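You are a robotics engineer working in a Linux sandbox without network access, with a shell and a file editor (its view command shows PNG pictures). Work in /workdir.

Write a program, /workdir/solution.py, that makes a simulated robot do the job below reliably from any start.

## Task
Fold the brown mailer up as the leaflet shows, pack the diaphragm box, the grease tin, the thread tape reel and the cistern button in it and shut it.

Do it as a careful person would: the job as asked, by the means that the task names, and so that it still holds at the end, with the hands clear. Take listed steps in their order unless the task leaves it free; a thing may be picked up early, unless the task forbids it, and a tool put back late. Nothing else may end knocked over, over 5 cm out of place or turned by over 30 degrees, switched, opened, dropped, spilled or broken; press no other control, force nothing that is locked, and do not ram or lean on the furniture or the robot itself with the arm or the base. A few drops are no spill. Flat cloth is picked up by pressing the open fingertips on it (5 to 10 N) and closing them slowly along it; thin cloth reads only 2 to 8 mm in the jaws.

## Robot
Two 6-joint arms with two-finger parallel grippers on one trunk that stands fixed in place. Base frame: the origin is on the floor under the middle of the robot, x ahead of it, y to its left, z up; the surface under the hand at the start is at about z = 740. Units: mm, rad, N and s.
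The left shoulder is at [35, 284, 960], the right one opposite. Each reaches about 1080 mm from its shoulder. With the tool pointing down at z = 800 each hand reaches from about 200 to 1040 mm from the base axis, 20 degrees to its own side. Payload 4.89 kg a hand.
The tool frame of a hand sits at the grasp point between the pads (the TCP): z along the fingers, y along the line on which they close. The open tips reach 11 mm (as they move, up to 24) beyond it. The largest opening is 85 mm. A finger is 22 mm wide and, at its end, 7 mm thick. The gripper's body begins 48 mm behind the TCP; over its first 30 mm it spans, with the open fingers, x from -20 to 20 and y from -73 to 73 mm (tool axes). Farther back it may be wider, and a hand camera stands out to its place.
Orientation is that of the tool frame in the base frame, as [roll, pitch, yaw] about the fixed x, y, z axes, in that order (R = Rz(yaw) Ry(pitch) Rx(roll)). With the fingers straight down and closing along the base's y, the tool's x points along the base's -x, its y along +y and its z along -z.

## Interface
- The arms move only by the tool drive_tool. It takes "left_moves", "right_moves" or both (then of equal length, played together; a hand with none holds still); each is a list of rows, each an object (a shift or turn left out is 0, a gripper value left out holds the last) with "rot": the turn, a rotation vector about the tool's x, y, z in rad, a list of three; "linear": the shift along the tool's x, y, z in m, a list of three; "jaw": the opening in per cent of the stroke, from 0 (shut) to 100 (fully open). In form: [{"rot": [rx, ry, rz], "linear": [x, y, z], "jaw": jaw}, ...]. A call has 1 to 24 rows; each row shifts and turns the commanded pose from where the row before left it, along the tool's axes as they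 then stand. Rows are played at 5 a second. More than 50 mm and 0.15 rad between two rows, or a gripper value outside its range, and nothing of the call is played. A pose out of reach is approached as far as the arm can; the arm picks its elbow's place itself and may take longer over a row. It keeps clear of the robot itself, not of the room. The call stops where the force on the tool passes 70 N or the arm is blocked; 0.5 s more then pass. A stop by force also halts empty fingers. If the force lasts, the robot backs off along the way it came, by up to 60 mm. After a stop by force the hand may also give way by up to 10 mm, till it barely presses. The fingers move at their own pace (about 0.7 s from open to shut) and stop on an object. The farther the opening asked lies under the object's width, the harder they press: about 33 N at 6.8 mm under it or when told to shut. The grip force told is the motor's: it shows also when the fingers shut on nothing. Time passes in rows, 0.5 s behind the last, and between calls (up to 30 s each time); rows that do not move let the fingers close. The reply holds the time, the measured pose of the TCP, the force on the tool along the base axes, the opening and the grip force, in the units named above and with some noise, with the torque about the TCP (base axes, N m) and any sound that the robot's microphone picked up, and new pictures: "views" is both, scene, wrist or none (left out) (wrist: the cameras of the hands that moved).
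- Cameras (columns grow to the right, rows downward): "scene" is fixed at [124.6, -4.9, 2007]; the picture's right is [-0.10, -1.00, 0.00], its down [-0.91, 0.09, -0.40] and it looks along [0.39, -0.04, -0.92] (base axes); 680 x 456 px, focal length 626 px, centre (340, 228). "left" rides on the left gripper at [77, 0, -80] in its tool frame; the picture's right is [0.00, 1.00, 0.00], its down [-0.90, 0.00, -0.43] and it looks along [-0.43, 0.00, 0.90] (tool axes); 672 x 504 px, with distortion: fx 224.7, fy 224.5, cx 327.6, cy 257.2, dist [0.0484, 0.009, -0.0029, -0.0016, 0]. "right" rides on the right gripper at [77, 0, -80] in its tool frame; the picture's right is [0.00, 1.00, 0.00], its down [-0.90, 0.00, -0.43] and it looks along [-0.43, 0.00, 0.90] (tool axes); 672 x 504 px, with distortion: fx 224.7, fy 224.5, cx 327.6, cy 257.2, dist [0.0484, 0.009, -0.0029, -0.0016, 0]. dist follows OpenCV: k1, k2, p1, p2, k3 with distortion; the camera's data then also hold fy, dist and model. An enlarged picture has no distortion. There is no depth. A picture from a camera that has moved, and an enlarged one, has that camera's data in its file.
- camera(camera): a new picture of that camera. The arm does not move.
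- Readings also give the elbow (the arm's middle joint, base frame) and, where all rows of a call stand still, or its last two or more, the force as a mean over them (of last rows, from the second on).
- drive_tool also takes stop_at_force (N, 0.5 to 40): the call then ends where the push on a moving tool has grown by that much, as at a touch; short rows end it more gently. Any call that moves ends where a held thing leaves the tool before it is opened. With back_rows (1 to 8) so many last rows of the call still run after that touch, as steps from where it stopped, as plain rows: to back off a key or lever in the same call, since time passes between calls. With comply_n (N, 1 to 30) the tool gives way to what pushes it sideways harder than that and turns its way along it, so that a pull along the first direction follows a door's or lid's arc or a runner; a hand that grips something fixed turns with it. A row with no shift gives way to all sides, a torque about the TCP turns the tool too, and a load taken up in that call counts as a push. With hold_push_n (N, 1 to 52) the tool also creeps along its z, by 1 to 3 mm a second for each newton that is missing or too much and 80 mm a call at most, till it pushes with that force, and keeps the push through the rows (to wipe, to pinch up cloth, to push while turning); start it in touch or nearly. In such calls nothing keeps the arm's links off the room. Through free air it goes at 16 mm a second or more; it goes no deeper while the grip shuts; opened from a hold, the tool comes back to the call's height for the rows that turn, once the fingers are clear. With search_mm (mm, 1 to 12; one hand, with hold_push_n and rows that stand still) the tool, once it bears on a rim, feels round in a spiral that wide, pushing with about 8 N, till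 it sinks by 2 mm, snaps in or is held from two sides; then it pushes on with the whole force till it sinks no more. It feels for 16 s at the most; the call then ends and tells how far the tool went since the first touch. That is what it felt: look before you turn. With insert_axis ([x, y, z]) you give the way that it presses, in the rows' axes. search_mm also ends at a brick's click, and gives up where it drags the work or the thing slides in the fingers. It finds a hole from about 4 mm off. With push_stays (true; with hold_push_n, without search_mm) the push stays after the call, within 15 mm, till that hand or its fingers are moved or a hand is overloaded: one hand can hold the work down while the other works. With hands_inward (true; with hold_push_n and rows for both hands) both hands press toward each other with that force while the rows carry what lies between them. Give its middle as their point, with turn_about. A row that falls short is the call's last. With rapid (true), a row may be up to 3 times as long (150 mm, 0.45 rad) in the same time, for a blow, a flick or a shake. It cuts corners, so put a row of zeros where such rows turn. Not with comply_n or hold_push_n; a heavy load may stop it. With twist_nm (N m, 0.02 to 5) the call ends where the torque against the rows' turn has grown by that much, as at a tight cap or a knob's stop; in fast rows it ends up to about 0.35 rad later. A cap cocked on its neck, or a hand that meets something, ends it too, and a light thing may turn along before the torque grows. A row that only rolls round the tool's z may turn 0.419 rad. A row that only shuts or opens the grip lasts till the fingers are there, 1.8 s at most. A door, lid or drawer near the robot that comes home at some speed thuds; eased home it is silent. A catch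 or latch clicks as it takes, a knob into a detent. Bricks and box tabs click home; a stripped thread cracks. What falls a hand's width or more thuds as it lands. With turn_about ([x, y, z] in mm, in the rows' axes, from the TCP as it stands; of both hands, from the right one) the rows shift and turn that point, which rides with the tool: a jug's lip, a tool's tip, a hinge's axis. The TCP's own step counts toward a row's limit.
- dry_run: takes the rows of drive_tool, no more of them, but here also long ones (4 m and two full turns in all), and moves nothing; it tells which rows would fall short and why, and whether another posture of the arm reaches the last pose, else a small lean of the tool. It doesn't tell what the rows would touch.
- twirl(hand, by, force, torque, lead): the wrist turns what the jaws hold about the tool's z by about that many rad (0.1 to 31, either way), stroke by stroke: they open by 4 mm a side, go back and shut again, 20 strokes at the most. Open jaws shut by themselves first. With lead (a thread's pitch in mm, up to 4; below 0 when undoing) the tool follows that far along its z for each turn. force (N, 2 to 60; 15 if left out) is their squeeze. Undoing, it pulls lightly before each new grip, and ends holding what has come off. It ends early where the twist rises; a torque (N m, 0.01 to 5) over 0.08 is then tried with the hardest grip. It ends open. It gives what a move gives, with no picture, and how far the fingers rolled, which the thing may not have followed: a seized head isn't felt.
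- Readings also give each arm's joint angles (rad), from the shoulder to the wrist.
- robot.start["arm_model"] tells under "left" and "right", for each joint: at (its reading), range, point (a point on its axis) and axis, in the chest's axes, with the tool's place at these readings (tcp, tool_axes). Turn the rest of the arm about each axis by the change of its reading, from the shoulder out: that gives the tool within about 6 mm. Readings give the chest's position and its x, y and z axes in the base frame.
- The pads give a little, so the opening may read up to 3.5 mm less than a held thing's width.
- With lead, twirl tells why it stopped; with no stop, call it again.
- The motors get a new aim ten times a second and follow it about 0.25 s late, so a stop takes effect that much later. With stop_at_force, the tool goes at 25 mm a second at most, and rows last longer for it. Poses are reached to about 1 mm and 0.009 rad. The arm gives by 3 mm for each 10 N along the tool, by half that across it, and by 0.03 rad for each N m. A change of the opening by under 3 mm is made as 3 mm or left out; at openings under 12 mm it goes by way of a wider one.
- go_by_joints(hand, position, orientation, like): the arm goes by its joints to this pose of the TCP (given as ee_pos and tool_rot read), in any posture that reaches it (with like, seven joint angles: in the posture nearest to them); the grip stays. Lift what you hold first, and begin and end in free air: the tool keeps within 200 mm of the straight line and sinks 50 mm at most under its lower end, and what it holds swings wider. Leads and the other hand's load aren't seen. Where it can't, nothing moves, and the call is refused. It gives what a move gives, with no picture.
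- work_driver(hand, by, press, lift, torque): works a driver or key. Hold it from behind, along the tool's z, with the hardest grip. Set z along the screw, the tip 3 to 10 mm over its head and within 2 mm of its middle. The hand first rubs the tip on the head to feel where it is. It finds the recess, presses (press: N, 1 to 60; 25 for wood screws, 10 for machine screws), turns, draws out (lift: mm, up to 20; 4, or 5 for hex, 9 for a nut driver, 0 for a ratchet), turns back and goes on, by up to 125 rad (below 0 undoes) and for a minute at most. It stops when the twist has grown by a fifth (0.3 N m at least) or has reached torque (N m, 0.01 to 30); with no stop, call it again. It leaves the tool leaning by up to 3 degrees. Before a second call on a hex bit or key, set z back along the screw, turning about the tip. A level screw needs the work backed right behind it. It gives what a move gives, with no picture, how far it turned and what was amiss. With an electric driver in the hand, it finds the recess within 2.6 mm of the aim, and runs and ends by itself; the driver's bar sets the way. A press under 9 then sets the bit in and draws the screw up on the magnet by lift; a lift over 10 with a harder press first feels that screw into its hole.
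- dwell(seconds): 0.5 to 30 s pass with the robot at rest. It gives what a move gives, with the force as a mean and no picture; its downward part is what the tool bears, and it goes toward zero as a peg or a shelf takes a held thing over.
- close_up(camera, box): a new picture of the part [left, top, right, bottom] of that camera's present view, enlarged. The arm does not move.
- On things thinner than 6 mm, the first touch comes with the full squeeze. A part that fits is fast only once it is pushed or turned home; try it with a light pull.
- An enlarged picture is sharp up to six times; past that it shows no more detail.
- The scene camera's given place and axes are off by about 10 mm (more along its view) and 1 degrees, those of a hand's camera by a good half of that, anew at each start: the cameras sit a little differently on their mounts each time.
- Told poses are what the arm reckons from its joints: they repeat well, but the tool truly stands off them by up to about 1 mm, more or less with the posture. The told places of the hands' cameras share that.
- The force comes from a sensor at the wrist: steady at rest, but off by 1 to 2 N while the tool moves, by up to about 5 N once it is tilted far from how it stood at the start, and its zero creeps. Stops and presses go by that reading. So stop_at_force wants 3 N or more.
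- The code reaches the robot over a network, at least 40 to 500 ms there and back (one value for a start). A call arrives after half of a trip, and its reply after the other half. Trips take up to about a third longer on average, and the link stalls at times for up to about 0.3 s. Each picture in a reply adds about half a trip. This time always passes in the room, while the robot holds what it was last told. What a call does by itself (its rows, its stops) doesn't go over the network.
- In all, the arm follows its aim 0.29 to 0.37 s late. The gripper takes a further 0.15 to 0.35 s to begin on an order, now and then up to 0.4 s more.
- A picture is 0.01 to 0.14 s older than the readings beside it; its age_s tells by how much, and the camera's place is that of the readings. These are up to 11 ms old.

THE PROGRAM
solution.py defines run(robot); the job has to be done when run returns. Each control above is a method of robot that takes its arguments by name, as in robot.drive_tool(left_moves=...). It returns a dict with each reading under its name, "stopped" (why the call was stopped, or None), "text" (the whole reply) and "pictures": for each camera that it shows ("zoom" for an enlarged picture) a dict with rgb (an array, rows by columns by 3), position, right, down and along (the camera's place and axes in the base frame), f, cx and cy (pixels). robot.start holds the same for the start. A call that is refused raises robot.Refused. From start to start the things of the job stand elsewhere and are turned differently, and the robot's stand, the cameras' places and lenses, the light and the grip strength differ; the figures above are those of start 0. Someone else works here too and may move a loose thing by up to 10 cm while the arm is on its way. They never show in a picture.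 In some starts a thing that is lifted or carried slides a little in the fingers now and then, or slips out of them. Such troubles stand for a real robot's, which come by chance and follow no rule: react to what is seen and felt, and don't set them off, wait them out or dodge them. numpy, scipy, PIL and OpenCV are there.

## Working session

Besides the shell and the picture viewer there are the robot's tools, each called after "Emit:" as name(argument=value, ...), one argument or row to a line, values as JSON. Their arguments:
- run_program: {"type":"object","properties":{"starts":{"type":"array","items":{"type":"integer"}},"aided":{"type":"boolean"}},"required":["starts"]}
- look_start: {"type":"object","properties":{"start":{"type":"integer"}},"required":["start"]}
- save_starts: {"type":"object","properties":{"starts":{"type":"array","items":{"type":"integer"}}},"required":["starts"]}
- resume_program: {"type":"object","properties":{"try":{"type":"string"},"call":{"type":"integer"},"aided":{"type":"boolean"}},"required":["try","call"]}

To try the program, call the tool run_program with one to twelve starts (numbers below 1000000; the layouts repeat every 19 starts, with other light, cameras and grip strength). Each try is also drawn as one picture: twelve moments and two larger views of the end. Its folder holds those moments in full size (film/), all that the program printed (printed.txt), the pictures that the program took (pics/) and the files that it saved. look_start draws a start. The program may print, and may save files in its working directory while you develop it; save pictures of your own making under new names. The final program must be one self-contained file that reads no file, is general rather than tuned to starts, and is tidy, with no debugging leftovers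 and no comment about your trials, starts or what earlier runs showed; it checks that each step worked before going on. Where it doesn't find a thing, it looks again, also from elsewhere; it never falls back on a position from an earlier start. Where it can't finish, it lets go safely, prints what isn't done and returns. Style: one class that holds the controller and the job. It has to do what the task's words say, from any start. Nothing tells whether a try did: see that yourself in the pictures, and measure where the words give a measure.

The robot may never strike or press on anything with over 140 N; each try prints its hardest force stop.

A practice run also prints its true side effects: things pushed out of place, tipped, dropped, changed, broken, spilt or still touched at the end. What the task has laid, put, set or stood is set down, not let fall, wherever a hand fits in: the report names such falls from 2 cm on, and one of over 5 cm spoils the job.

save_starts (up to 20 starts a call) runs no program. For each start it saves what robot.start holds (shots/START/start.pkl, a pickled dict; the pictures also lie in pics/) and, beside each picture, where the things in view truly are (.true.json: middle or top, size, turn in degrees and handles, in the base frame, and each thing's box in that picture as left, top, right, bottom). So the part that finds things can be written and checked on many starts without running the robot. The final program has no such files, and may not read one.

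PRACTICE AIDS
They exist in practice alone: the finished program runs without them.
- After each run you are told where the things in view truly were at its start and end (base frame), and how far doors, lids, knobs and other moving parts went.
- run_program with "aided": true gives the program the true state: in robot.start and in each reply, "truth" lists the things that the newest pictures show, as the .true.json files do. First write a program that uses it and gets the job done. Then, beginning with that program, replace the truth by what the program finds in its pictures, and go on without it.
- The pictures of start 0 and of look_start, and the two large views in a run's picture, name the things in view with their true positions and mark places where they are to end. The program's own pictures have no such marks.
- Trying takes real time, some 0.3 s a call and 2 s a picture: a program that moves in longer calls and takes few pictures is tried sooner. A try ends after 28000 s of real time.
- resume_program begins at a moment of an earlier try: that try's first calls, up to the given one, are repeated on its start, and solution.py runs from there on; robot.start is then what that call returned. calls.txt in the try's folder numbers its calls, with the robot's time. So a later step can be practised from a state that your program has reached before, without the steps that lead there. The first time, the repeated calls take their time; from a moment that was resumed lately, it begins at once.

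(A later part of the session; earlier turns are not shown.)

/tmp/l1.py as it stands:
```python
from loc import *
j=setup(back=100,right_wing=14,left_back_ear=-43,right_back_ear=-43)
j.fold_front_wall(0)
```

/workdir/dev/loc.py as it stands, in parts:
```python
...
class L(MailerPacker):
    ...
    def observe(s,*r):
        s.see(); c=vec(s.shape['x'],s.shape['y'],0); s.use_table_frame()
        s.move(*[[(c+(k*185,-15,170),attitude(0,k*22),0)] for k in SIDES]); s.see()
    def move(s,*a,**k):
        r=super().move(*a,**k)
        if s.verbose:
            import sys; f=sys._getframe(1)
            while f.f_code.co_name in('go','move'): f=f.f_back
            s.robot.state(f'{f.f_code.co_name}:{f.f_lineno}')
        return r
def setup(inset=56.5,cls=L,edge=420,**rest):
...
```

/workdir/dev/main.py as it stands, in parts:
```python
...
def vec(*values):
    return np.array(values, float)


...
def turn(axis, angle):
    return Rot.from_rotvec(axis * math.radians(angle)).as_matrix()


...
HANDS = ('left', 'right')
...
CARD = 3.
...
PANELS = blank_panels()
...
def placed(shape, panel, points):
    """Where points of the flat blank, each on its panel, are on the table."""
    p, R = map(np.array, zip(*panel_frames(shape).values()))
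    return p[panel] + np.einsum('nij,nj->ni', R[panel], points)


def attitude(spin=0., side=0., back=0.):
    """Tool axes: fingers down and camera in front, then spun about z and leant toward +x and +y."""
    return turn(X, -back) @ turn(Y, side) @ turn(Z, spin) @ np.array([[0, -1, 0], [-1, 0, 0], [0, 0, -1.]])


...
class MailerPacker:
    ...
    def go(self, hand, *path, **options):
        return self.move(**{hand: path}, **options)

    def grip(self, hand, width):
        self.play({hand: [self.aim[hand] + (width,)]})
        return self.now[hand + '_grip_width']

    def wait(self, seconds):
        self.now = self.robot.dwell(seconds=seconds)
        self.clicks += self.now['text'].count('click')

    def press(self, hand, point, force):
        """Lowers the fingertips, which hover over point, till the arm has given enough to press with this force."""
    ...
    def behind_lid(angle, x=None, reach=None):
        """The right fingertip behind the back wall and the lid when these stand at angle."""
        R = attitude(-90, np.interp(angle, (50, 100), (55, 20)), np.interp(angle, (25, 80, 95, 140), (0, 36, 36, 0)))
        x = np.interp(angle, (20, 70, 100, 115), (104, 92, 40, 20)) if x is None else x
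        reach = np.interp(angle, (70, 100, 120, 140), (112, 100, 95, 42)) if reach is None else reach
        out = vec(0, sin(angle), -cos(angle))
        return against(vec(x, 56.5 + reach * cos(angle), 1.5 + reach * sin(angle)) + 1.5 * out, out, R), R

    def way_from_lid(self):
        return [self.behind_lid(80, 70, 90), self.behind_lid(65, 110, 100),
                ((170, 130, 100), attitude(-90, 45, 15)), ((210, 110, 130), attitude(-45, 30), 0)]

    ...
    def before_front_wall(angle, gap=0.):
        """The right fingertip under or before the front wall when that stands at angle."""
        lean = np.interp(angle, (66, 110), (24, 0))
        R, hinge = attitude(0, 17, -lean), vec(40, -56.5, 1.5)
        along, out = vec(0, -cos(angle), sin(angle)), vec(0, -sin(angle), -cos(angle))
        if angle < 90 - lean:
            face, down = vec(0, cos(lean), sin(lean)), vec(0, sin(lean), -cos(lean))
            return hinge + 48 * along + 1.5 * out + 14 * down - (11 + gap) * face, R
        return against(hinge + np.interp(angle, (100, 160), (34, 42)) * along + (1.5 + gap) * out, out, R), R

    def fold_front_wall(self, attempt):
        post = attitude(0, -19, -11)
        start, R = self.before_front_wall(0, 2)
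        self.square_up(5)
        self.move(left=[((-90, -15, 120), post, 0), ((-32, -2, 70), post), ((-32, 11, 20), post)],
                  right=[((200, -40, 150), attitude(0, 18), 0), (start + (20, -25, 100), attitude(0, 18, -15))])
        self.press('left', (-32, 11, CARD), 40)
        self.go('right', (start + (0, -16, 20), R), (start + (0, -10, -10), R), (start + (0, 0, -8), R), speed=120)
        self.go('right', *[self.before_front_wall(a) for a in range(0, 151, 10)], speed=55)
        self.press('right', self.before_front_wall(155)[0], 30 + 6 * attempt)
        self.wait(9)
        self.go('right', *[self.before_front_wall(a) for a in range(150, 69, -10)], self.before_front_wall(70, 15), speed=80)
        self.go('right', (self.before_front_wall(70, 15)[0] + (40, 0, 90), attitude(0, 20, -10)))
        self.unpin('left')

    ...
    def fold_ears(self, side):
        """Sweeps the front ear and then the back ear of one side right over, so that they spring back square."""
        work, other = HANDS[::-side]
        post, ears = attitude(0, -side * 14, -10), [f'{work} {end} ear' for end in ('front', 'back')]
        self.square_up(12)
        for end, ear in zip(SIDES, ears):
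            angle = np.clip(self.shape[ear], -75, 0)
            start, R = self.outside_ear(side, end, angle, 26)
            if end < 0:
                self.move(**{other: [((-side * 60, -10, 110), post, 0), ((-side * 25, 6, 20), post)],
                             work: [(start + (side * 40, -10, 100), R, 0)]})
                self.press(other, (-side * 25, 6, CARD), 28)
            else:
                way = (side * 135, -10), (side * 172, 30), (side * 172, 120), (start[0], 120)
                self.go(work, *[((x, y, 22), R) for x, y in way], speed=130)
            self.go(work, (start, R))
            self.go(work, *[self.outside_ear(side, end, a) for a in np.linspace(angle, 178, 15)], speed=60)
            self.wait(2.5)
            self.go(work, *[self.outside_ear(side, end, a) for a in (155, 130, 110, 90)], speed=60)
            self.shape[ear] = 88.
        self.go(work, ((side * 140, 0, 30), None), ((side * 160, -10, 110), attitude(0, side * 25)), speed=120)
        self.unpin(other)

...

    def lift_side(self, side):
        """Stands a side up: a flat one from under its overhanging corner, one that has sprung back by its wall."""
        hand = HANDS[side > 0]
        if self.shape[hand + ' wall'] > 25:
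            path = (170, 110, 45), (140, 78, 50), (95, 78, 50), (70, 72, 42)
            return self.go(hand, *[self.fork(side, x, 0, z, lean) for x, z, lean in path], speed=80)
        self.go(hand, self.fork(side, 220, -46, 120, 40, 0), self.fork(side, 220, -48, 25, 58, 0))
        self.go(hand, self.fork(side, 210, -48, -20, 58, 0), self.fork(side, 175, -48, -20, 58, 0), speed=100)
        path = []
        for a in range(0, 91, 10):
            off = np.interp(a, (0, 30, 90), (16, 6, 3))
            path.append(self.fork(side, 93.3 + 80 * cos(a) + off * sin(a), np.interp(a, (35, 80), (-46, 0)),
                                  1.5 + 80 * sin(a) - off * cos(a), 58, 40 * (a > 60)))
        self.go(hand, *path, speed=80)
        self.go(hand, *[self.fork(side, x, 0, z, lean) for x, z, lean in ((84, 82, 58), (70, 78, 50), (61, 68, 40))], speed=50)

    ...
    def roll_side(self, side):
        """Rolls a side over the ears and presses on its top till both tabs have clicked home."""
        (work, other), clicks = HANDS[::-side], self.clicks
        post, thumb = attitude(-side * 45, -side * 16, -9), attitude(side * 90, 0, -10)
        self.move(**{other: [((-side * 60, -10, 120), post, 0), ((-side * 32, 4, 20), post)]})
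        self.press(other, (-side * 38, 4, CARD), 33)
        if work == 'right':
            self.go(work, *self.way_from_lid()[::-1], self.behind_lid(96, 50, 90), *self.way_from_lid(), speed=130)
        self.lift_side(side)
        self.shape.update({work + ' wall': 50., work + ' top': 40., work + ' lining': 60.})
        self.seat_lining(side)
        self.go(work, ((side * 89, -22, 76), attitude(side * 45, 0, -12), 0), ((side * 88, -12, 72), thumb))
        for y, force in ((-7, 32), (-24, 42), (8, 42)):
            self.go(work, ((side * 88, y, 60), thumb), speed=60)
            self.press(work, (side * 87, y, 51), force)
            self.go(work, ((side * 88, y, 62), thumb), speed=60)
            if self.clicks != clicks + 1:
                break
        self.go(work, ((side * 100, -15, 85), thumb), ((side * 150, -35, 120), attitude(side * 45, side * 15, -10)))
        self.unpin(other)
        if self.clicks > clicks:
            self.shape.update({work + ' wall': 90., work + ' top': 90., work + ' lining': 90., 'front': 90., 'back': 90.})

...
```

```bash
cd /workdir/dev; cp main.py main_041.py; python3 - <<'E'
s=open('main.py').read()
def rep(a,b):
    global s
    assert s.count(a)==1,(s.count(a),a); s=s.replace(a,b)
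rep("R, hinge = attitude(0, 17, -lean), vec(40, -56.5, 1.5)","R, hinge = attitude(0, 19, -lean), vec(42, -56.5, 1.5)")
rep("post = attitude(0, -19, -11)","post = attitude(0, -19, -19)")
rep("self.move(left=[((-90, -15, 120), post, 0), ((-32, -2, 70), post), ((-32, 11, 20), post)],","self.move(left=[((-90, -15, 120), post, 0), ((-36, -8, 60), post), ((-36, 13, 16), post)],")
rep("self.press('left', (-32, 11, CARD), 40)","self.press('left', (-36, 13, CARD), 40)")
rep("attitude(0, -side * 14, -10), [f","attitude(0, -side * 14, -17), [f")
rep("np.linspace(angle, 178, 15)], speed=60)","np.linspace(angle, 162, 14)], speed=60)")
rep("for a in (155, 130, 110, 90)], speed=60)","for a in (145, 125, 105, 88)], speed=60)")
rep('''        if work == 'right':
            self.go(work, *self.way_from_lid()[::-1], self.behind_lid(96, 50, 90), *self.way_from_lid(), speed=130)
''','''        self.clear_wing(side)
''')
rep('''    def lift_side(self, side):''','''    def clear_wing(self, side):
        """Bends a wing back if it stands in the way of the side that is to be raised before it."""
        hand, R = HANDS[side > 0], attitude(-side * 90, side * 55)
        panel = list(PANELS).index(hand + ' wing')
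        corner = self.axes.T @ (placed(self.shape, [panel], [vec(side * 120.5, 152, CARD)])[0] - self.origin)
        if corner[1] > 55:
            return
        crease, out, y = vec(side * 81.9, 56.5, 112), side * 15 * X, (corner[1] + 56.5) / 2
        self.go(hand, ((side * 165, y, 140), R, 60), ((side * 130, y, 125), R), ((side * 97, y, 112), R), (crease + out, R, 20), speed=130)
        self.grip(hand, 0)
        self.go(hand, *[(crease + turn(Z, side * a) @ out, turn(Z, side * a) @ R) for a in (12, 24, 36)])
        self.wait(1)
        self.go(hand, *[(crease + turn(Z, side * a) @ out, turn(Z, side * a) @ R) for a in (20, 8)])
        self.grip(hand, 30)
        self.go(hand, ((side * 165, 64, 140), R), ((side * 215, 10, 140), attitude(-side * 45, side * 45)))
        self.shape[hand + ' wing'] = -8.

    def lift_side(self, side):''')
open('main.py','w').write(s)
E
cat > /tmp/l2.py <<'E'
from loc import *
j=setup(16,back=90,front=91,right_wing=14,left_back_ear=88,right_back_ear=88,left_front_ear=88,right_front_ear=88)
j.roll_side(1); j.observe(); j.roll_side(-1)
E
export PYTHONPATH=$PYTHONPATH:.; (timeout 500 python3 /tmp/l2.py > /tmp/o2.txt 2>&1 &) ; cat >> /tmp/l1.py <<'E'
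j.verbose=False; j.observe(); j.verbose=True; j.fold_ears(1)
E
timeout 500 python3 /tmp/l1.py | cut -c1-250; sleep 20; cut -c1-270 /tmp/o2.txt
```

```text
[start] t=2.2 (56.5,50.0,-0.0) yaw -90.0 tilt 0.0 | BW=100 RBE=-42 RLW=16 LBE=-42 | F 0,0,0 -0,0,0 |   
[fold_front_wall:837] t=5.2 (56.5,50.0,-0.0) yaw -90.0 tilt 0.0 | BW=100 RBE=-42 RLW=16 LBE=-42 | F -0,0,0 -0,0,0 | L.box>TF:0  
      near L.box~TF:-0 L.box~lid:4
[press:255] t=6.4 (56.5,50.0,-0.1) yaw -90.0 tilt 0.0 | BW=100 RBE=-42 RLW=16 LBE=-42 | F -0,0,18 0,-0,0 | L.box>TF:0 L.pad>base:18  
      near L.box~lid:1 L.box~TF:-0 L.box~LLW:3
[press:255] t=7.4 (56.5,50.0,-0.2) yaw -90.0 tilt 0.0 | BW=100 RBE=-42 RLW=16 LBE=-42 | F 0,0,38 0,-0,-0 | L.pad>base:38  
      near L.box~lid:0 L.box~TF:1 L.box~LLW:3
[fold_front_wall:840] t=9.4 (56.5,50.0,-0.2) yaw -90.0 tilt 0.0 | BW=100 RBE=-42 RLW=16 LBE=-42 | F 0,0,38 0,0,0 | L.pad>base:38  
      near L.box~lid:0 L.box~TF:1 L.box~LLW:3
[fold_front_wall:841] t=13.2 (58.1,49.9,-0.2) yaw -89.5 tilt 0.0 | FW=143 BW=98 RFE=-6 RBE=-42 RLW=16 LFE=-6 LBE=-42 | F 1,-0,38 -8,-0,6 | L.pad>base:38 R.pad>FW:10 R.box>TF:0  GAP 28 leftbcoup/rightacoup
      near L.box~lid:0 L.box~TF:1 L.box~LLW:3 L.link~FW:4 R.box~TF:-0
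[press:255] t=14.2 (58.6,50.0,-0.2) yaw -89.3 tilt 0.0 | FW=150 BW=97 RFE=-14 RBE=-42 RLW=16 LFE=-14 LBE=-42 | F 1,-0,38 -6,-0,12 | L.pad>base:38 R.pad>FW:14 R.box>TF:0  GAP 0 leftbcoup/rightacoup
      near L.link~FW:4 R.box~TF:-0 R.box~lid:5
[press:255] t=15.2 (58.9,50.0,-0.2) yaw -89.2 tilt 0.0 | FW=164 BW=97 RFE=-85 RBE=-42 RLW=16 LFE=-85 LBE=-42 | F 1,0,38 -0,-0,9 | L.pad>base:38 R.pad>FW:16 R.box>TF:0  GAP 0 leftbcoup/rightacoup
      near R.box~lid:1 R.box~TF:-0 R.box~RLW:0 R.coup~RFE:2
[press:255] t=16.0 (58.9,50.0,-0.2) yaw -89.2 tilt 0.0 | FW=166 BW=97 RFE=-85 RBE=-42 RLW=17 LFE=-86 LBE=-42 | F 0,-0,38 -1,-0,16 | L.pad>base:38 R.pad>FW:11 R.box>RLW:4 R.coup>RFE:2  GAP 21 leftbcoup/rightacoup
      near R.box~lid:1 R.box~TF:0 R.box~RLW:-0 R.coup~RFE:-0
[fold_front_wall:844] t=19.8 (59.1,50.0,-0.2) yaw -89.1 tilt 0.0 | FW=99 BW=97 RFE=-47 RBE=-42 RLW=17 LFE=-47 LBE=-42 | F 0,0,38 -0,-0,-0 | L.pad>base:38 R.pad>FW:11 R.coup>RFE:2 R.box>RLW:4  GAP 21 leftbcoup/rightacoup
      near R.box~lid:2 R.box~TF:1 R.box~RLW:-0 R.coup~RFE:-0 L.link~FW:4
[fold_front_wall:845] t=21.0 (59.1,50.0,-0.2) yaw -89.1 tilt 0.0 | FW=99 BW=97 RFE=-47 RBE=-42 RLW=17 LFE=-47 LBE=-42 | F 0,0,38 0,-0,0 | L.pad>base:38  
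[unpin:788] t=22.4 (59.1,50.0,-0.0) yaw -89.1 tilt 0.0 | FW=99 BW=97 RFE=-47 RBE=-42 RLW=17 LFE=-47 LBE=-42 | F -0,-0,0 -0,-0,-0 | L.pad>base:38  
[fold_ears:868] t=26.2 (59.1,50.0,-0.0) yaw -89.1 tilt 0.0 | FW=99 BW=97 RFE=-47 RBE=-42 RLW=17 LFE=-47 LBE=-42 | F 0,-0,0 0,-0,-0 |   
[press:255] t=27.4 (59.1,50.0,-0.1) yaw -89.1 tilt 0.0 | FW=99 BW=97 RFE=-47 RBE=-42 RLW=17 LFE=-47 LBE=-42 | F 0,0,13 -0,-0,0 | L.pad>base:13  
[press:255] t=28.2 (59.1,50.0,-0.1) yaw -89.1 tilt 0.0 | FW=99 BW=97 RFE=-47 RBE=-42 RLW=17 LFE=-47 LBE=-42 | F 0,0,26 0,-0,-0 | L.pad>base:26  
[fold_ears:874] t=29.6 (59.1,50.0,-0.1) yaw -89.1 tilt 0.0 | FW=99 BW=97 RFE=-47 RBE=-42 RLW=17 LFE=-47 LBE=-42 | F 0,0,26 -0,0,0 | L.pad>base:26  
[fold_ears:875] t=34.2 (75.9,65.2,-0.1) yaw -76.2 tilt 0.0 | FW=98 BW=98 RFE=16 RBE=-42 RLW=17 LFE=-46 LBE=-42 | F 4,7,26 -3,-2,1 | L.pad>base:29 R.pad>RFE:19 R.pad>FW:14  
      near L.box~lid:4 L.box~TF:5 L.link~FW:5 R.link~FW:5 R.link~RFE:5
[fold_ears:877] t=36.6 (76.9,64.7,-0.1) yaw -75.5 tilt 0.0 | FW=103 BW=98 RFE=-5 RBE=-42 RLW=17 LFE=-46 LBE=-42 | F 1,0,26 -1,0,0 | L.pad>base:27 R.pad>FW:6 R.pad>RFE:3  
      near R.link~FW:5 R.link~RFE:5 L.link~FW:2
[fold_ears:873] t=39.6 (76.9,64.7,-0.1) yaw -75.5 tilt 0.0 | FW=99 BW=98 RFE=-24 RBE=-42 RLW=17 LFE=-46 LBE=-42 | F 0,-0,26 0,0,0 | L.pad>base:26 R.pad>RFE:2  
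      near L.link~FW:2
[fold_ears:874] t=40.4 (76.9,64.7,-0.1) yaw -75.5 tilt 0.0 | FW=99 BW=98 RFE=-24 RBE=-42 RLW=17 LFE=-46 LBE=-42 | F 0,0,26 0,-0,-0 | L.pad>base:26  
[fold_ears:875] t=45.0 (76.9,64.7,-0.1) yaw -75.5 tilt 0.0 | FW=96 BW=98 RFE=-24 RBE=-42 RLW=17 LFE=-46 LBE=-42 | F -0,0,26 0,-0,0 | L.pad>base:26 R.link>RFE:0  
      near R.link~RFE:-0 R.link~FW:4
[fold_ears:877] t=47.4 (76.9,64.7,-0.1) yaw -75.5 tilt 0.0 | FW=96 BW=99 RFE=-24 RBE=-42 RLW=17 LFE=-46 LBE=-42 | F 0,0,26 0,0,0 | L.pad>base:26  
      near R.link~FW:4 R.link~RFE:0
[fold_ears:879] t=49.4 (76.9,64.7,-0.1) yaw -75.5 tilt 0.0 | FW=96 BW=99 RFE=-24 RBE=-42 RLW=17 LFE=-46 LBE=-42 | F -0,-0,26 -0,-0,-0 | L.pad>base:26  
      near R.link~RFE:4
[unpin:788] t=50.8 (76.9,64.7,-0.0) yaw -75.5 tilt 0.0 | FW=96 BW=99 RFE=-24 RBE=-42 RLW=17 LFE=-46 LBE=-42 | F -0,-0,0 0,0,0 | L.pad>base:26  
[start] t=2.4 (16.0,50.0,-0.0) yaw -90.0 tilt 0.0 | FW=91 BW=90 RFE=88 RBE=88 RLW=16 LFE=88 LBE=88 | F 0,0,-0 0,0,0 |   
[roll_side:954] t=5.0 (16.0,50.0,-0.0) yaw -90.0 tilt 0.0 | FW=91 BW=90 RFE=88 RBE=88 RLW=16 LFE=88 LBE=88 | F 0,0,0 -0,0,0 |   
[press:255] t=6.4 (16.0,50.2,-0.1) yaw -90.0 tilt 0.1 | FW=91 BW=90 RFE=88 RBE=88 RLW=16 LFE=88 LBE=88 | F 0,-2,15 -0,0,-0 | L.pad>base:15  
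[press:255] t=7.4 (16.0,50.3,-0.2) yaw -90.0 tilt 0.1 | FW=91 BW=90 RFE=88 RBE=88 RLW=16 LFE=88 LBE=88 | F -0,-1,31 -0,-0,-0 | L.pad>base:31  
[clear_wing:912] t=11.4 (16.0,50.4,-0.2) yaw -90.0 tilt 0.1 | FW=91 BW=89 RFE=88 RBE=88 RLW=15 LFE=88 LBE=88 | F -0,-0,31 -0,-0,0 | L.pad>base:31 R.pad>RLW:0  
[clear_wing:914] t=14.3 (17.7,50.6,-0.1) yaw -89.4 tilt 0.1 | FW=91 BW=92 RFE=88 RBE=88 RLW=-34 LFE=88 LBE=88 | F 4,0,31 1,-1,1 | L.pad>base:36 R.pad>RLW:67  
[clear_wing:916] t=16.7 (18.3,50.5,-0.1) yaw -89.7 tilt 0.1 | FW=92 BW=92 lid=-2 RFE=88 RBE=88 RLW=-7 LFE=88 LBE=88 | F 1,1,31 1,-0,1 | L.pad>base:38 R.pad>RLW:82  
[clear_wing:918] t=20.2 (17.9,51.1,-0.2) yaw -89.8 tilt 0.1 | FW=92 BW=88 RFE=88 RBE=88 RLW=11 LFE=88 LBE=88 | F 0,0,31 -0,-0,0 | L.pad>base:32 R.pad>RLW:75  
[lift_side:927] t=22.6 (17.9,51.1,-0.2) yaw -89.8 tilt 0.1 | FW=92 BW=88 RFE=88 RBE=88 RLW=11 LFE=88 LBE=88 | F -0,-0,31 0,-0,-0 | L.pad>base:31  
[lift_side:928] t=24.2 (17.9,51.1,-0.2) yaw -89.8 tilt 0.1 | FW=92 BW=88 RFE=88 RBE=88 RLW=11 LFE=88 LBE=88 | F -0,-0,31 -0,-0,-0 | L.pad>base:31 R.fol2>RIW:0  
      near R.palm~table:1
[lift_side:934] t=28.0 (18.1,51.4,-0.2) yaw -89.7 tilt 0.1 | FW=92 BW=88 RFE=89 RBE=89 RLW=11 ROW=85 RWT=5 RIW=4 LFE=88 LBE=88 | F 0,0,31 -0,-1,-0 | L.pad>base:31 R.fol2>RIW:1 R.pad>RIW:2  
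      near R.palm~table:0
[lift_side:935] t=29.8 (18.0,51.8,-0.2) yaw -89.8 tilt 0.1 | FW=92 BW=88 RFE=90 RBE=90 RLW=11 ROW=91 RWT=48 RIW=13 LFE=88 LBE=88 | F -0,1,31 0,-2,3 | L.pad>base:31 R.pad>RIW:4  
[seat_lining:941] t=32.4 (18.0,51.6,-0.2) yaw -89.7 tilt 0.1 | FW=91 BW=88 RFE=89 RBE=89 RLW=11 ROW=89 RWT=99 RIW=68 LFE=88 LBE=88 | F 0,-0,31 -0,3,0 | L.pad>base:31 R.pad>RIW:4  
[seat_lining:942] t=33.2 (18.0,51.4,-0.2) yaw -89.7 tilt 0.1 | FW=91 BW=88 RFE=89 RBE=89 RLW=11 ROW=89 RWT=99 RIW=75 LFE=88 LBE=88 | F -0,-1,31 0,3,-0 | L.pad>base:31 R.pad>RIW:3  
[seat_lining:945] t=36.6 (18.0,50.6,-0.2) yaw -89.7 tilt 0.1 | FW=91 BW=88 RFE=89 RBE=89 RLW=11 ROW=89 RWT=90 RIW=90 LFE=88 LBE=88 | F 0,-1,31 -0,5,0 | L.pad>base:31 R.pad>RIW:33 R.pad>ROW:13  
      near R.link~RWT:4 R.link~RIW:4 R.link~ROW:4
[seat_lining:946] t=38.4 (18.0,50.2,-0.2) yaw -89.7 tilt 0.1 | FW=91 BW=88 RFE=89 RBE=89 RLW=11 ROW=90 RWT=90 RIW=90 LFE=88 LBE=88 | F -0,-0,31 -0,0,0 | L.pad>base:31 R.pad>RIW:6  
      near R.link~RWT:5 R.link~RIW:4
[seat_lining:948] t=40.5 (18.0,50.3,-0.2) yaw -89.7 tilt 0.1 | FW=91 BW=88 RFE=89 RBE=89 RLW=11 ROW=90 RWT=90 RIW=90 LFE=88 LBE=88 | F -0,-0,31 -0,0,0 | L.pad>base:31  
      near R.link~RIW:5
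[roll_side:960] t=43.5 (18.0,50.3,-0.2) yaw -89.7 tilt 0.1 | FW=91 BW=88 RFE=89 RBE=89 RLW=11 ROW=90 RWT=90 RIW=90 LFE=88 LBE=88 | F 0,0,31 0,0,0 | L.pad>base:31  
[roll_side:962] t=44.5 (18.0,50.3,-0.2) yaw -89.7 tilt 0.1 | FW=91 BW=88 RFE=89 RBE=89 RLW=11 ROW=90 RWT=90 RIW=90 LFE=88 LBE=88 | F -0,-0,31 0,0,-0 | L.pad>base:31  
[press:255] t=45.7 (18.0,50.3,-0.3) yaw -89.7 tilt 0.2 | FW=91 BW=89 RFE=90 RBE=90 RLW=11 ROW=91 RWT=90 RIW=90 LFE=88 LBE=88 | F -0,0,31 -0,0,14 | L.pad>base:31 R.pad>RWT:9  
[press:255] t=46.7 (18.0,50.3,-0.3) yaw -89.7 tilt 0.2 | FW=91 BW=89 RFE=90 RBE=90 RLW=11 ROW=91 RWT=91 RIW=90 LFE=88 LBE=88 | F -0,0,31 -0,0,30 | L.pad>base:31 R.pad>RWT:20  
[roll_side:964] t=47.9 (18.0,50.2,-0.2) yaw -89.7 tilt 0.1 | FW=91 BW=89 RFE=90 RBE=90 RLW=11 ROW=90 RWT=90 RIW=90 LFE=88 LBE=88 | F -0,-0,31 0,0,0 | L.pad>base:31 R.pad>RWT:20  
[roll_side:967] t=49.9 (18.0,50.2,-0.2) yaw -89.7 tilt 0.1 | FW=91 BW=89 RFE=90 RBE=90 RLW=11 ROW=90 RWT=90 RIW=90 LFE=88 LBE=88 | F 0,0,31 0,0,-0 | L.pad>base:31  
[unpin:788] t=51.3 (18.0,50.2,-0.0) yaw -89.7 tilt 0.0 | FW=91 BW=89 RFE=90 RBE=90 RLW=11 ROW=90 RWT=90 RIW=90 LFE=88 LBE=88 | F -0,0,0 0,0,0 | L.pad>base:31  
[observe:20] t=53.3 (18.0,50.2,-0.0) yaw -89.7 tilt 0.0 | FW=91 BW=89 RFE=90 RBE=90 RLW=11 ROW=90 RWT=90 RIW=90 LFE=88 LBE=88 | F -0,0,-0 0,0,0 |   
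[roll_side:954] t=55.9 (18.0,50.2,-0.0) yaw -89.7 tilt 0.0 | FW=91 BW=89 RFE=90 RBE=90 RLW=11 ROW=90 RWT=90 RIW=90 LFE=88 LBE=88 | F -0,0,-0 -0,-0,-0 |   
[press:255] t=57.3 (18.0,50.0,-0.1) yaw -89.7 tilt 0.1 | FW=91 BW=89 RFE=90 RBE=90 RLW=11 ROW=90 RWT=90 RIW=90 LFE=88 LBE=88 | F -0,0,0 0,2,15 | R.pad>base:15  
      near R.coup~RWT:5 R.coup~RIW:4
[press:255] t=58.3 (18.0,49.8,-0.2) yaw -89.7 tilt 0.1 | FW=91 BW=89 RFE=90 RBE=90 RLW=11 ROW=90 RWT=90 RIW=90 LFE=88 LBE=88 | F -0,0,-0 0,1,31 | R.pad>base:31  
      near R.coup~RWT:4 R.coup~RIW:4
[lift_side:927] t=60.1 (18.0,49.7,-0.2) yaw -89.7 tilt 0.1 | FW=91 BW=89 RFE=90 RBE=90 RLW=11 ROW=90 RWT=90 RIW=90 LFE=88 LBE=88 | F -0,-0,0 -0,0,31 | R.pad>base:31  
      near R.coup~RWT:4 R.coup~RIW:4
[lift_side:928] t=61.7 (18.0,49.7,-0.2) yaw -89.7 tilt 0.1 | FW=91 BW=89 RFE=90 RBE=90 RLW=11 ROW=90 RWT=90 RIW=90 LFE=88 LBE=88 | F -0,0,-0 0,-0,31 | R.pad>base:31 L.fol2>LIW:0  
      near R.coup~RWT:4 R.coup~RIW:4 L.palm~table:-0
[lift_side:934] t=65.5 (18.3,49.3,-0.2) yaw -89.8 tilt 0.1 | FW=91 BW=89 RFE=90 RBE=90 RLW=11 ROW=90 RWT=90 RIW=90 LFE=89 LBE=89 LOW=85 LWT=5 LIW=4 | F -0,1,-0 -0,-0,31 | R.pad>base:31 L.fol2>LIW:1 L.palm>table:3 L.pad>LIW:2  
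      near R.coup~RWT:4 L.palm~table:-0 R.coup~RIW:4
[lift_side:935] t=67.3 (18.1,48.7,-0.2) yaw -89.8 tilt 0.1 | FW=91 BW=89 RFE=90 RBE=90 RLW=11 ROW=90 RWT=90 RIW=90 LFE=90 LBE=90 LOW=91 LWT=48 LIW=13 | F 0,2,3 -0,-1,31 | R.pad>base:31 L.pad>LIW:4  
      near R.coup~RWT:4 R.coup~RIW:4
[seat_lining:941] t=69.9 (18.2,49.1,-0.2) yaw -89.8 tilt 0.1 | FW=91 BW=89 RFE=90 RBE=90 RLW=11 ROW=90 RWT=90 RIW=90 LFE=89 LBE=89 LOW=89 LWT=99 LIW=67 | F -0,-3,0 -0,1,31 | R.pad>base:31 L.pad>LIW:4  
      near R.coup~RWT:4 R.coup~RIW:4
[seat_lining:942] t=70.7 (18.2,49.4,-0.2) yaw -89.9 tilt 0.1 | FW=91 BW=89 RFE=90 RBE=90 RLW=11 ROW=90 RWT=90 RIW=90 LFE=89 LBE=89 LOW=89 LWT=99 LIW=74 | F 0,-3,-0 0,0,31 | R.pad>base:31 L.pad>LIW:3  
      near R.coup~RWT:4 R.coup~RIW:4
[seat_lining:945] t=74.1 (18.2,50.2,-0.2) yaw -89.8 tilt 0.1 | FW=91 BW=89 RFE=90 RBE=90 RLW=11 ROW=90 RWT=90 RIW=90 LFE=89 LBE=89 LOW=89 LWT=90 LIW=90 | F 0,-5,-0 0,1,31 | R.pad>base:31 L.pad>LIW:19 L.pad>LOW:12  
      near R.coup~RWT:4 R.coup~RIW:4 L.link~LOW:4 L.link~LWT:4 L.link~LIW:4
[seat_lining:946] t=75.9 (18.2,50.5,-0.2) yaw -89.8 tilt 0.1 | FW=91 BW=89 RFE=90 RBE=90 RLW=11 ROW=90 RWT=90 RIW=90 LFE=89 LBE=89 LOW=90 LWT=90 LIW=90 | F 0,-0,0 -0,0,31 | R.pad>base:31 L.pad>LIW:4  
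      near L.link~LWT:5 L.link~LIW:4 R.coup~RWT:3 R.coup~RIW:3 R.fol~RIW:5
[seat_lining:948] t=78.0 (18.2,50.4,-0.2) yaw -89.8 tilt 0.1 | FW=91 BW=89 RFE=90 RBE=90 RLW=11 ROW=90 RWT=90 RIW=90 LFE=89 LBE=89 LOW=90 LWT=90 LIW=90 | F 0,-0,0 -0,0,31 | R.pad>base:31  
      near R.fol~RIW:5 R.coup~RWT:3 R.coup~RIW:3
[roll_side:960] t=81.0 (18.2,50.5,-0.2) yaw -89.8 tilt 0.1 | FW=91 BW=89 RFE=90 RBE=90 RLW=11 ROW=90 RWT=90 RIW=90 LFE=89 LBE=89 LOW=90 LWT=90 LIW=90 | F 0,-0,-0 0,-0,31 | R.pad>base:31  
      near R.coup~RWT:3 R.coup~RIW:3 R.fol~RIW:5
[roll_side:962] t=82.0 (18.2,50.5,-0.2) yaw -89.8 tilt 0.1 | FW=91 BW=89 RFE=90 RBE=90 RLW=11 ROW=90 RWT=90 RIW=90 LFE=89 LBE=89 LOW=90 LWT=90 LIW=90 | F 0,-0,0 -0,0,31 | R.pad>base:31  
      near R.coup~RWT:3 R.coup~RIW:3 R.fol~RIW:5
[press:255] t=83.2 (18.2,50.5,-0.3) yaw -89.8 tilt 0.2 | FW=91 BW=89 RFE=90 RBE=90 RLW=11 ROW=90 RWT=90 RIW=90 LFE=90 LBE=90 LOW=91 LWT=90 LIW=90 | F -0,-0,14 -0,0,31 | R.pad>base:31 L.pad>LWT:9  
      near R.coup~RIW:3 R.fol~RIW:5 R.coup~RWT:3
[press:255] t=84.2 (18.2,50.5,-0.4) yaw -89.9 tilt 0.2 | FW=91 BW=89 RFE=90 RBE=90 RLW=11 ROW=90 RWT=90 RIW=90 LFE=90 LBE=90 LOW=91 LWT=91 LIW=90 | F -0,-0,30 -0,0,31 | R.pad>base:31 L.pad>LWT:20  
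      near R.coup~RWT:3 R.coup~RIW:3 R.fol~RIW:5
[roll_side:964] t=85.4 (18.2,50.5,-0.2) yaw -89.9 tilt 0.1 | FW=91 BW=89 RFE=90 RBE=90 RLW=11 ROW=90 RWT=90 RIW=90 LFE=90 LBE=90 LOW=90 LWT=90 LIW=90 | F 0,-0,0 -0,0,31 | R.pad>base:31 L.pad>LWT:20  
      near R.coup~RWT:3 R.coup~RIW:3 R.fol~RIW:5
[roll_side:967] t=87.4 (18.2,50.5,-0.2) yaw -89.9 tilt 0.1 | FW=91 BW=89 RFE=90 RBE=90 RLW=11 ROW=90 RWT=90 RIW=90 LFE=90 LBE=90 LOW=90 LWT=90 LIW=90 | F -0,-0,0 -0,-0,31 | R.pad>base:31  
      near R.coup~RWT:3 R.coup~RIW:3 R.fol~RIW:5
[unpin:788] t=88.8 (18.2,50.5,-0.0) yaw -89.9 tilt 0.0 | FW=91 BW=89 RFE=90 RBE=90 RLW=11 ROW=90 RWT=90 RIW=90 LFE=90 LBE=90 LOW=90 LWT=90 LIW=90 | F -0,0,0 -0,-0,0 | R.pad>base:31  
      near R.coup~RWT:3 R.coup~RIW:3 R.fol~RIW:5
```

```bash
cd /workdir; awk '$2>312 && $2<345 || $2>412 && $2<446' runs/041_start11/calls.txt | cut -c1-100 | tr '\n' ';'; ls runs/041_start11/film; ls runs/041_start11/pics | grep png | awk -F_ '$1>170 && $1<290' | tr '\n' ' '
```

```text
142 312.1 s drive_tool;143 314.1 s drive_tool;144 314.2 s camera;145 317.0 s drive_tool;146 318.6 s drive_tool;147 324.3 s drive_tool;148 330.5 s drive_tool;149 331.8 s drive_tool;150 333.8 s drive_tool;151 340.3 s drive_tool;152 342.2 s drive_tool;153 343.1 s drive_tool;154 343.2 s camera;193 412.5 s drive_tool;194 414.2 s drive_tool;195 417.1 s drive_tool;196 418.7 s drive_tool;197 419.8 s drive_tool;198 421.9 s drive_tool;199 423.6 s drive_tool;200 427.6 s drive_tool;201 429.5 s drive_tool;202 429.7 s camera;203 432.5 s drive_tool;204 434.0 s drive_tool;205 435.1 s drive_tool;206 436.8 s drive_tool;207 438.9 s drive_tool;208 440.9 s drive_tool;209 442.7 s drive_tool;210 444.0 s drive_tool;211 444.1 s camera;00_0s.png
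01_30s.png
02_52s.png
03_91s.png
04_119s.png
05_156s.png
06_206s.png
07_256s.png
08_324s.png
09_451s.png
10_556s.png
11_687s.png
177_right.png 189_right.png 201_left.png 201_right.png 211_right.png 220_right.png 231_left.png 231_right.png 241_left.png 250_left.png 261_left.png 261_right.png 268_left.png 278_left.png 289_left.png 289_right.png 
```

```bash
cd /workdir; ls runs/041_start11/pics | grep png | awk -F_ '$1>130 && $1<177' | tr '\n' ' '; python3 - <<'E'
import cv2,numpy as np,glob
d='runs/041_start11/'
fs=sorted(glob.glob(d+'pics/1[56]*_right.png'))
print(fs)
ims=[cv2.resize(cv2.imread(f),(672,504)) for f in (d+'film/08_324s.png',fs[0],fs[1],d+'pics/241_left.png',d+'pics/250_left.png',d+'film/09_451s.png')]
cv2.imwrite('/tmp/a.png',np.vstack([np.hstack(ims[:3]),np.hstack(ims[3:])]))
E
```

```text
133_left.png 133_right.png 154_left.png 154_right.png 164_left.png 164_right.png ['runs/041_start11/pics/154_right.png', 'runs/041_start11/pics/164_right.png']
```

View /tmp/a.png

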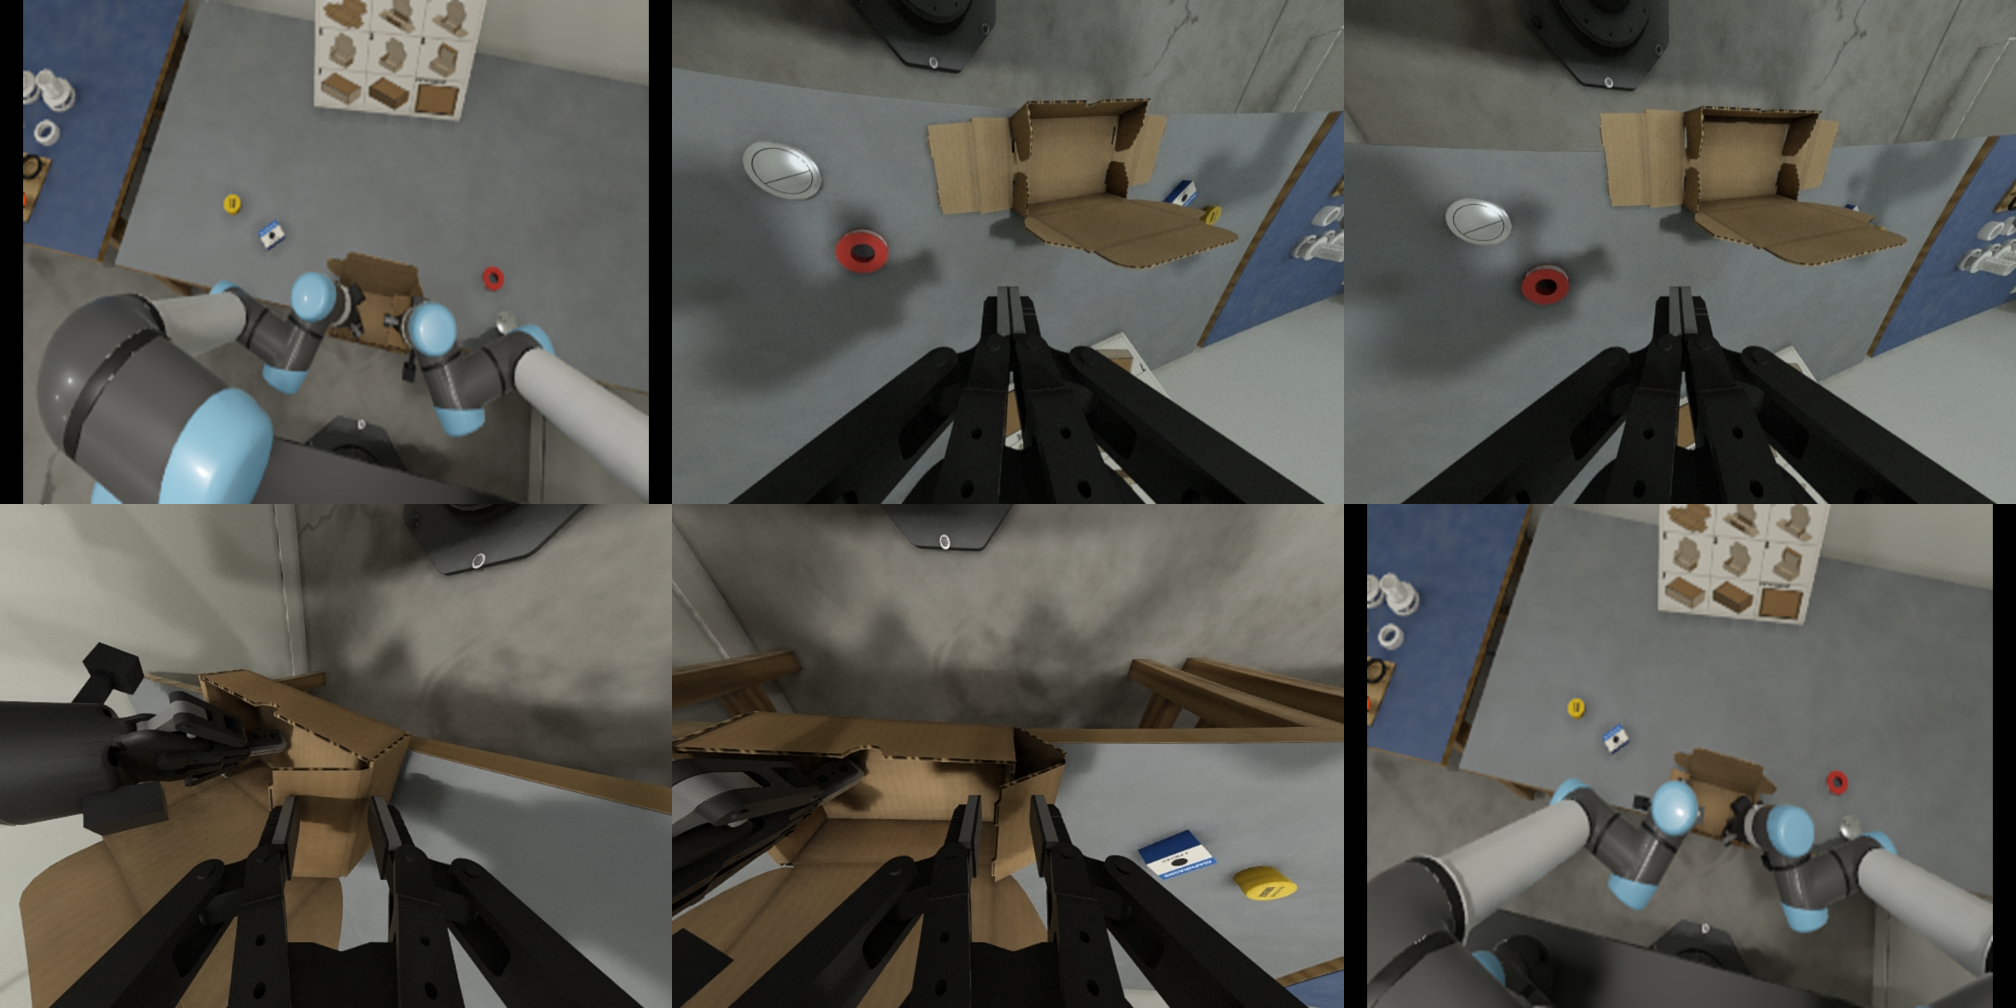

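```bash
cd /workdir; ls runs/041_start11/pics | grep png | awk -F_ '$1>289' | tr '\n' ' '; ls runs/041_start11/pics/*.png | tail -32 | head -0; python3 - <<'E'
import cv2,numpy as np,glob
d='runs/041_start11/'
fs=sorted(glob.glob(d+'pics/*.png')); print([f.split('/')[-1] for f in fs[-34:]])
E
```

```text
298_left.png 298_right.png 301_left.png 316_left.png 319_left.png 322_left.png 336_left.png 342_left.png 342_right.png 346_left.png 351_left.png 351_right.png 355_right.png 358_right.png 373_right.png 376_right.png 391_right.png 394_left.png 394_right.png 396_left.png 396_right.png 398_left.png 398_right.png 400_left.png 400_right.png 402_left.png 402_right.png 404_left.png 404_right.png ['261_right.png', '268_left.png', '278_left.png', '289_left.png', '289_right.png', '298_left.png', '298_right.png', '301_left.png', '316_left.png', '319_left.png', '322_left.png', '336_left.png', '342_left.png', '342_right.png', '346_left.png', '351_left.png', '351_right.png', '355_right.png', '358_right.png', '373_right.png', '376_right.png', '391_right.png', '394_left.png', '394_right.png', '396_left.png', '396_right.png', '398_left.png', '398_right.png', '400_left.png', '400_right.png', '402_left.png', '402_right.png', '404_left.png', '404_right.png']
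```

```bash
cd /workdir; python3 - <<'E'
import cv2,numpy as np,glob
d='runs/041_start11/pics/'
ims=[cv2.imread(d+f+'.png')[60:400,120:560] for f in ('316_left','336_left','373_right','391_right')]
cv2.imwrite('/tmp/a.png',cv2.resize(np.vstack([np.hstack(ims[:2]),np.hstack(ims[2:])]),None,fx=1.4,fy=1.4))
E
```

```text
(no output)
```

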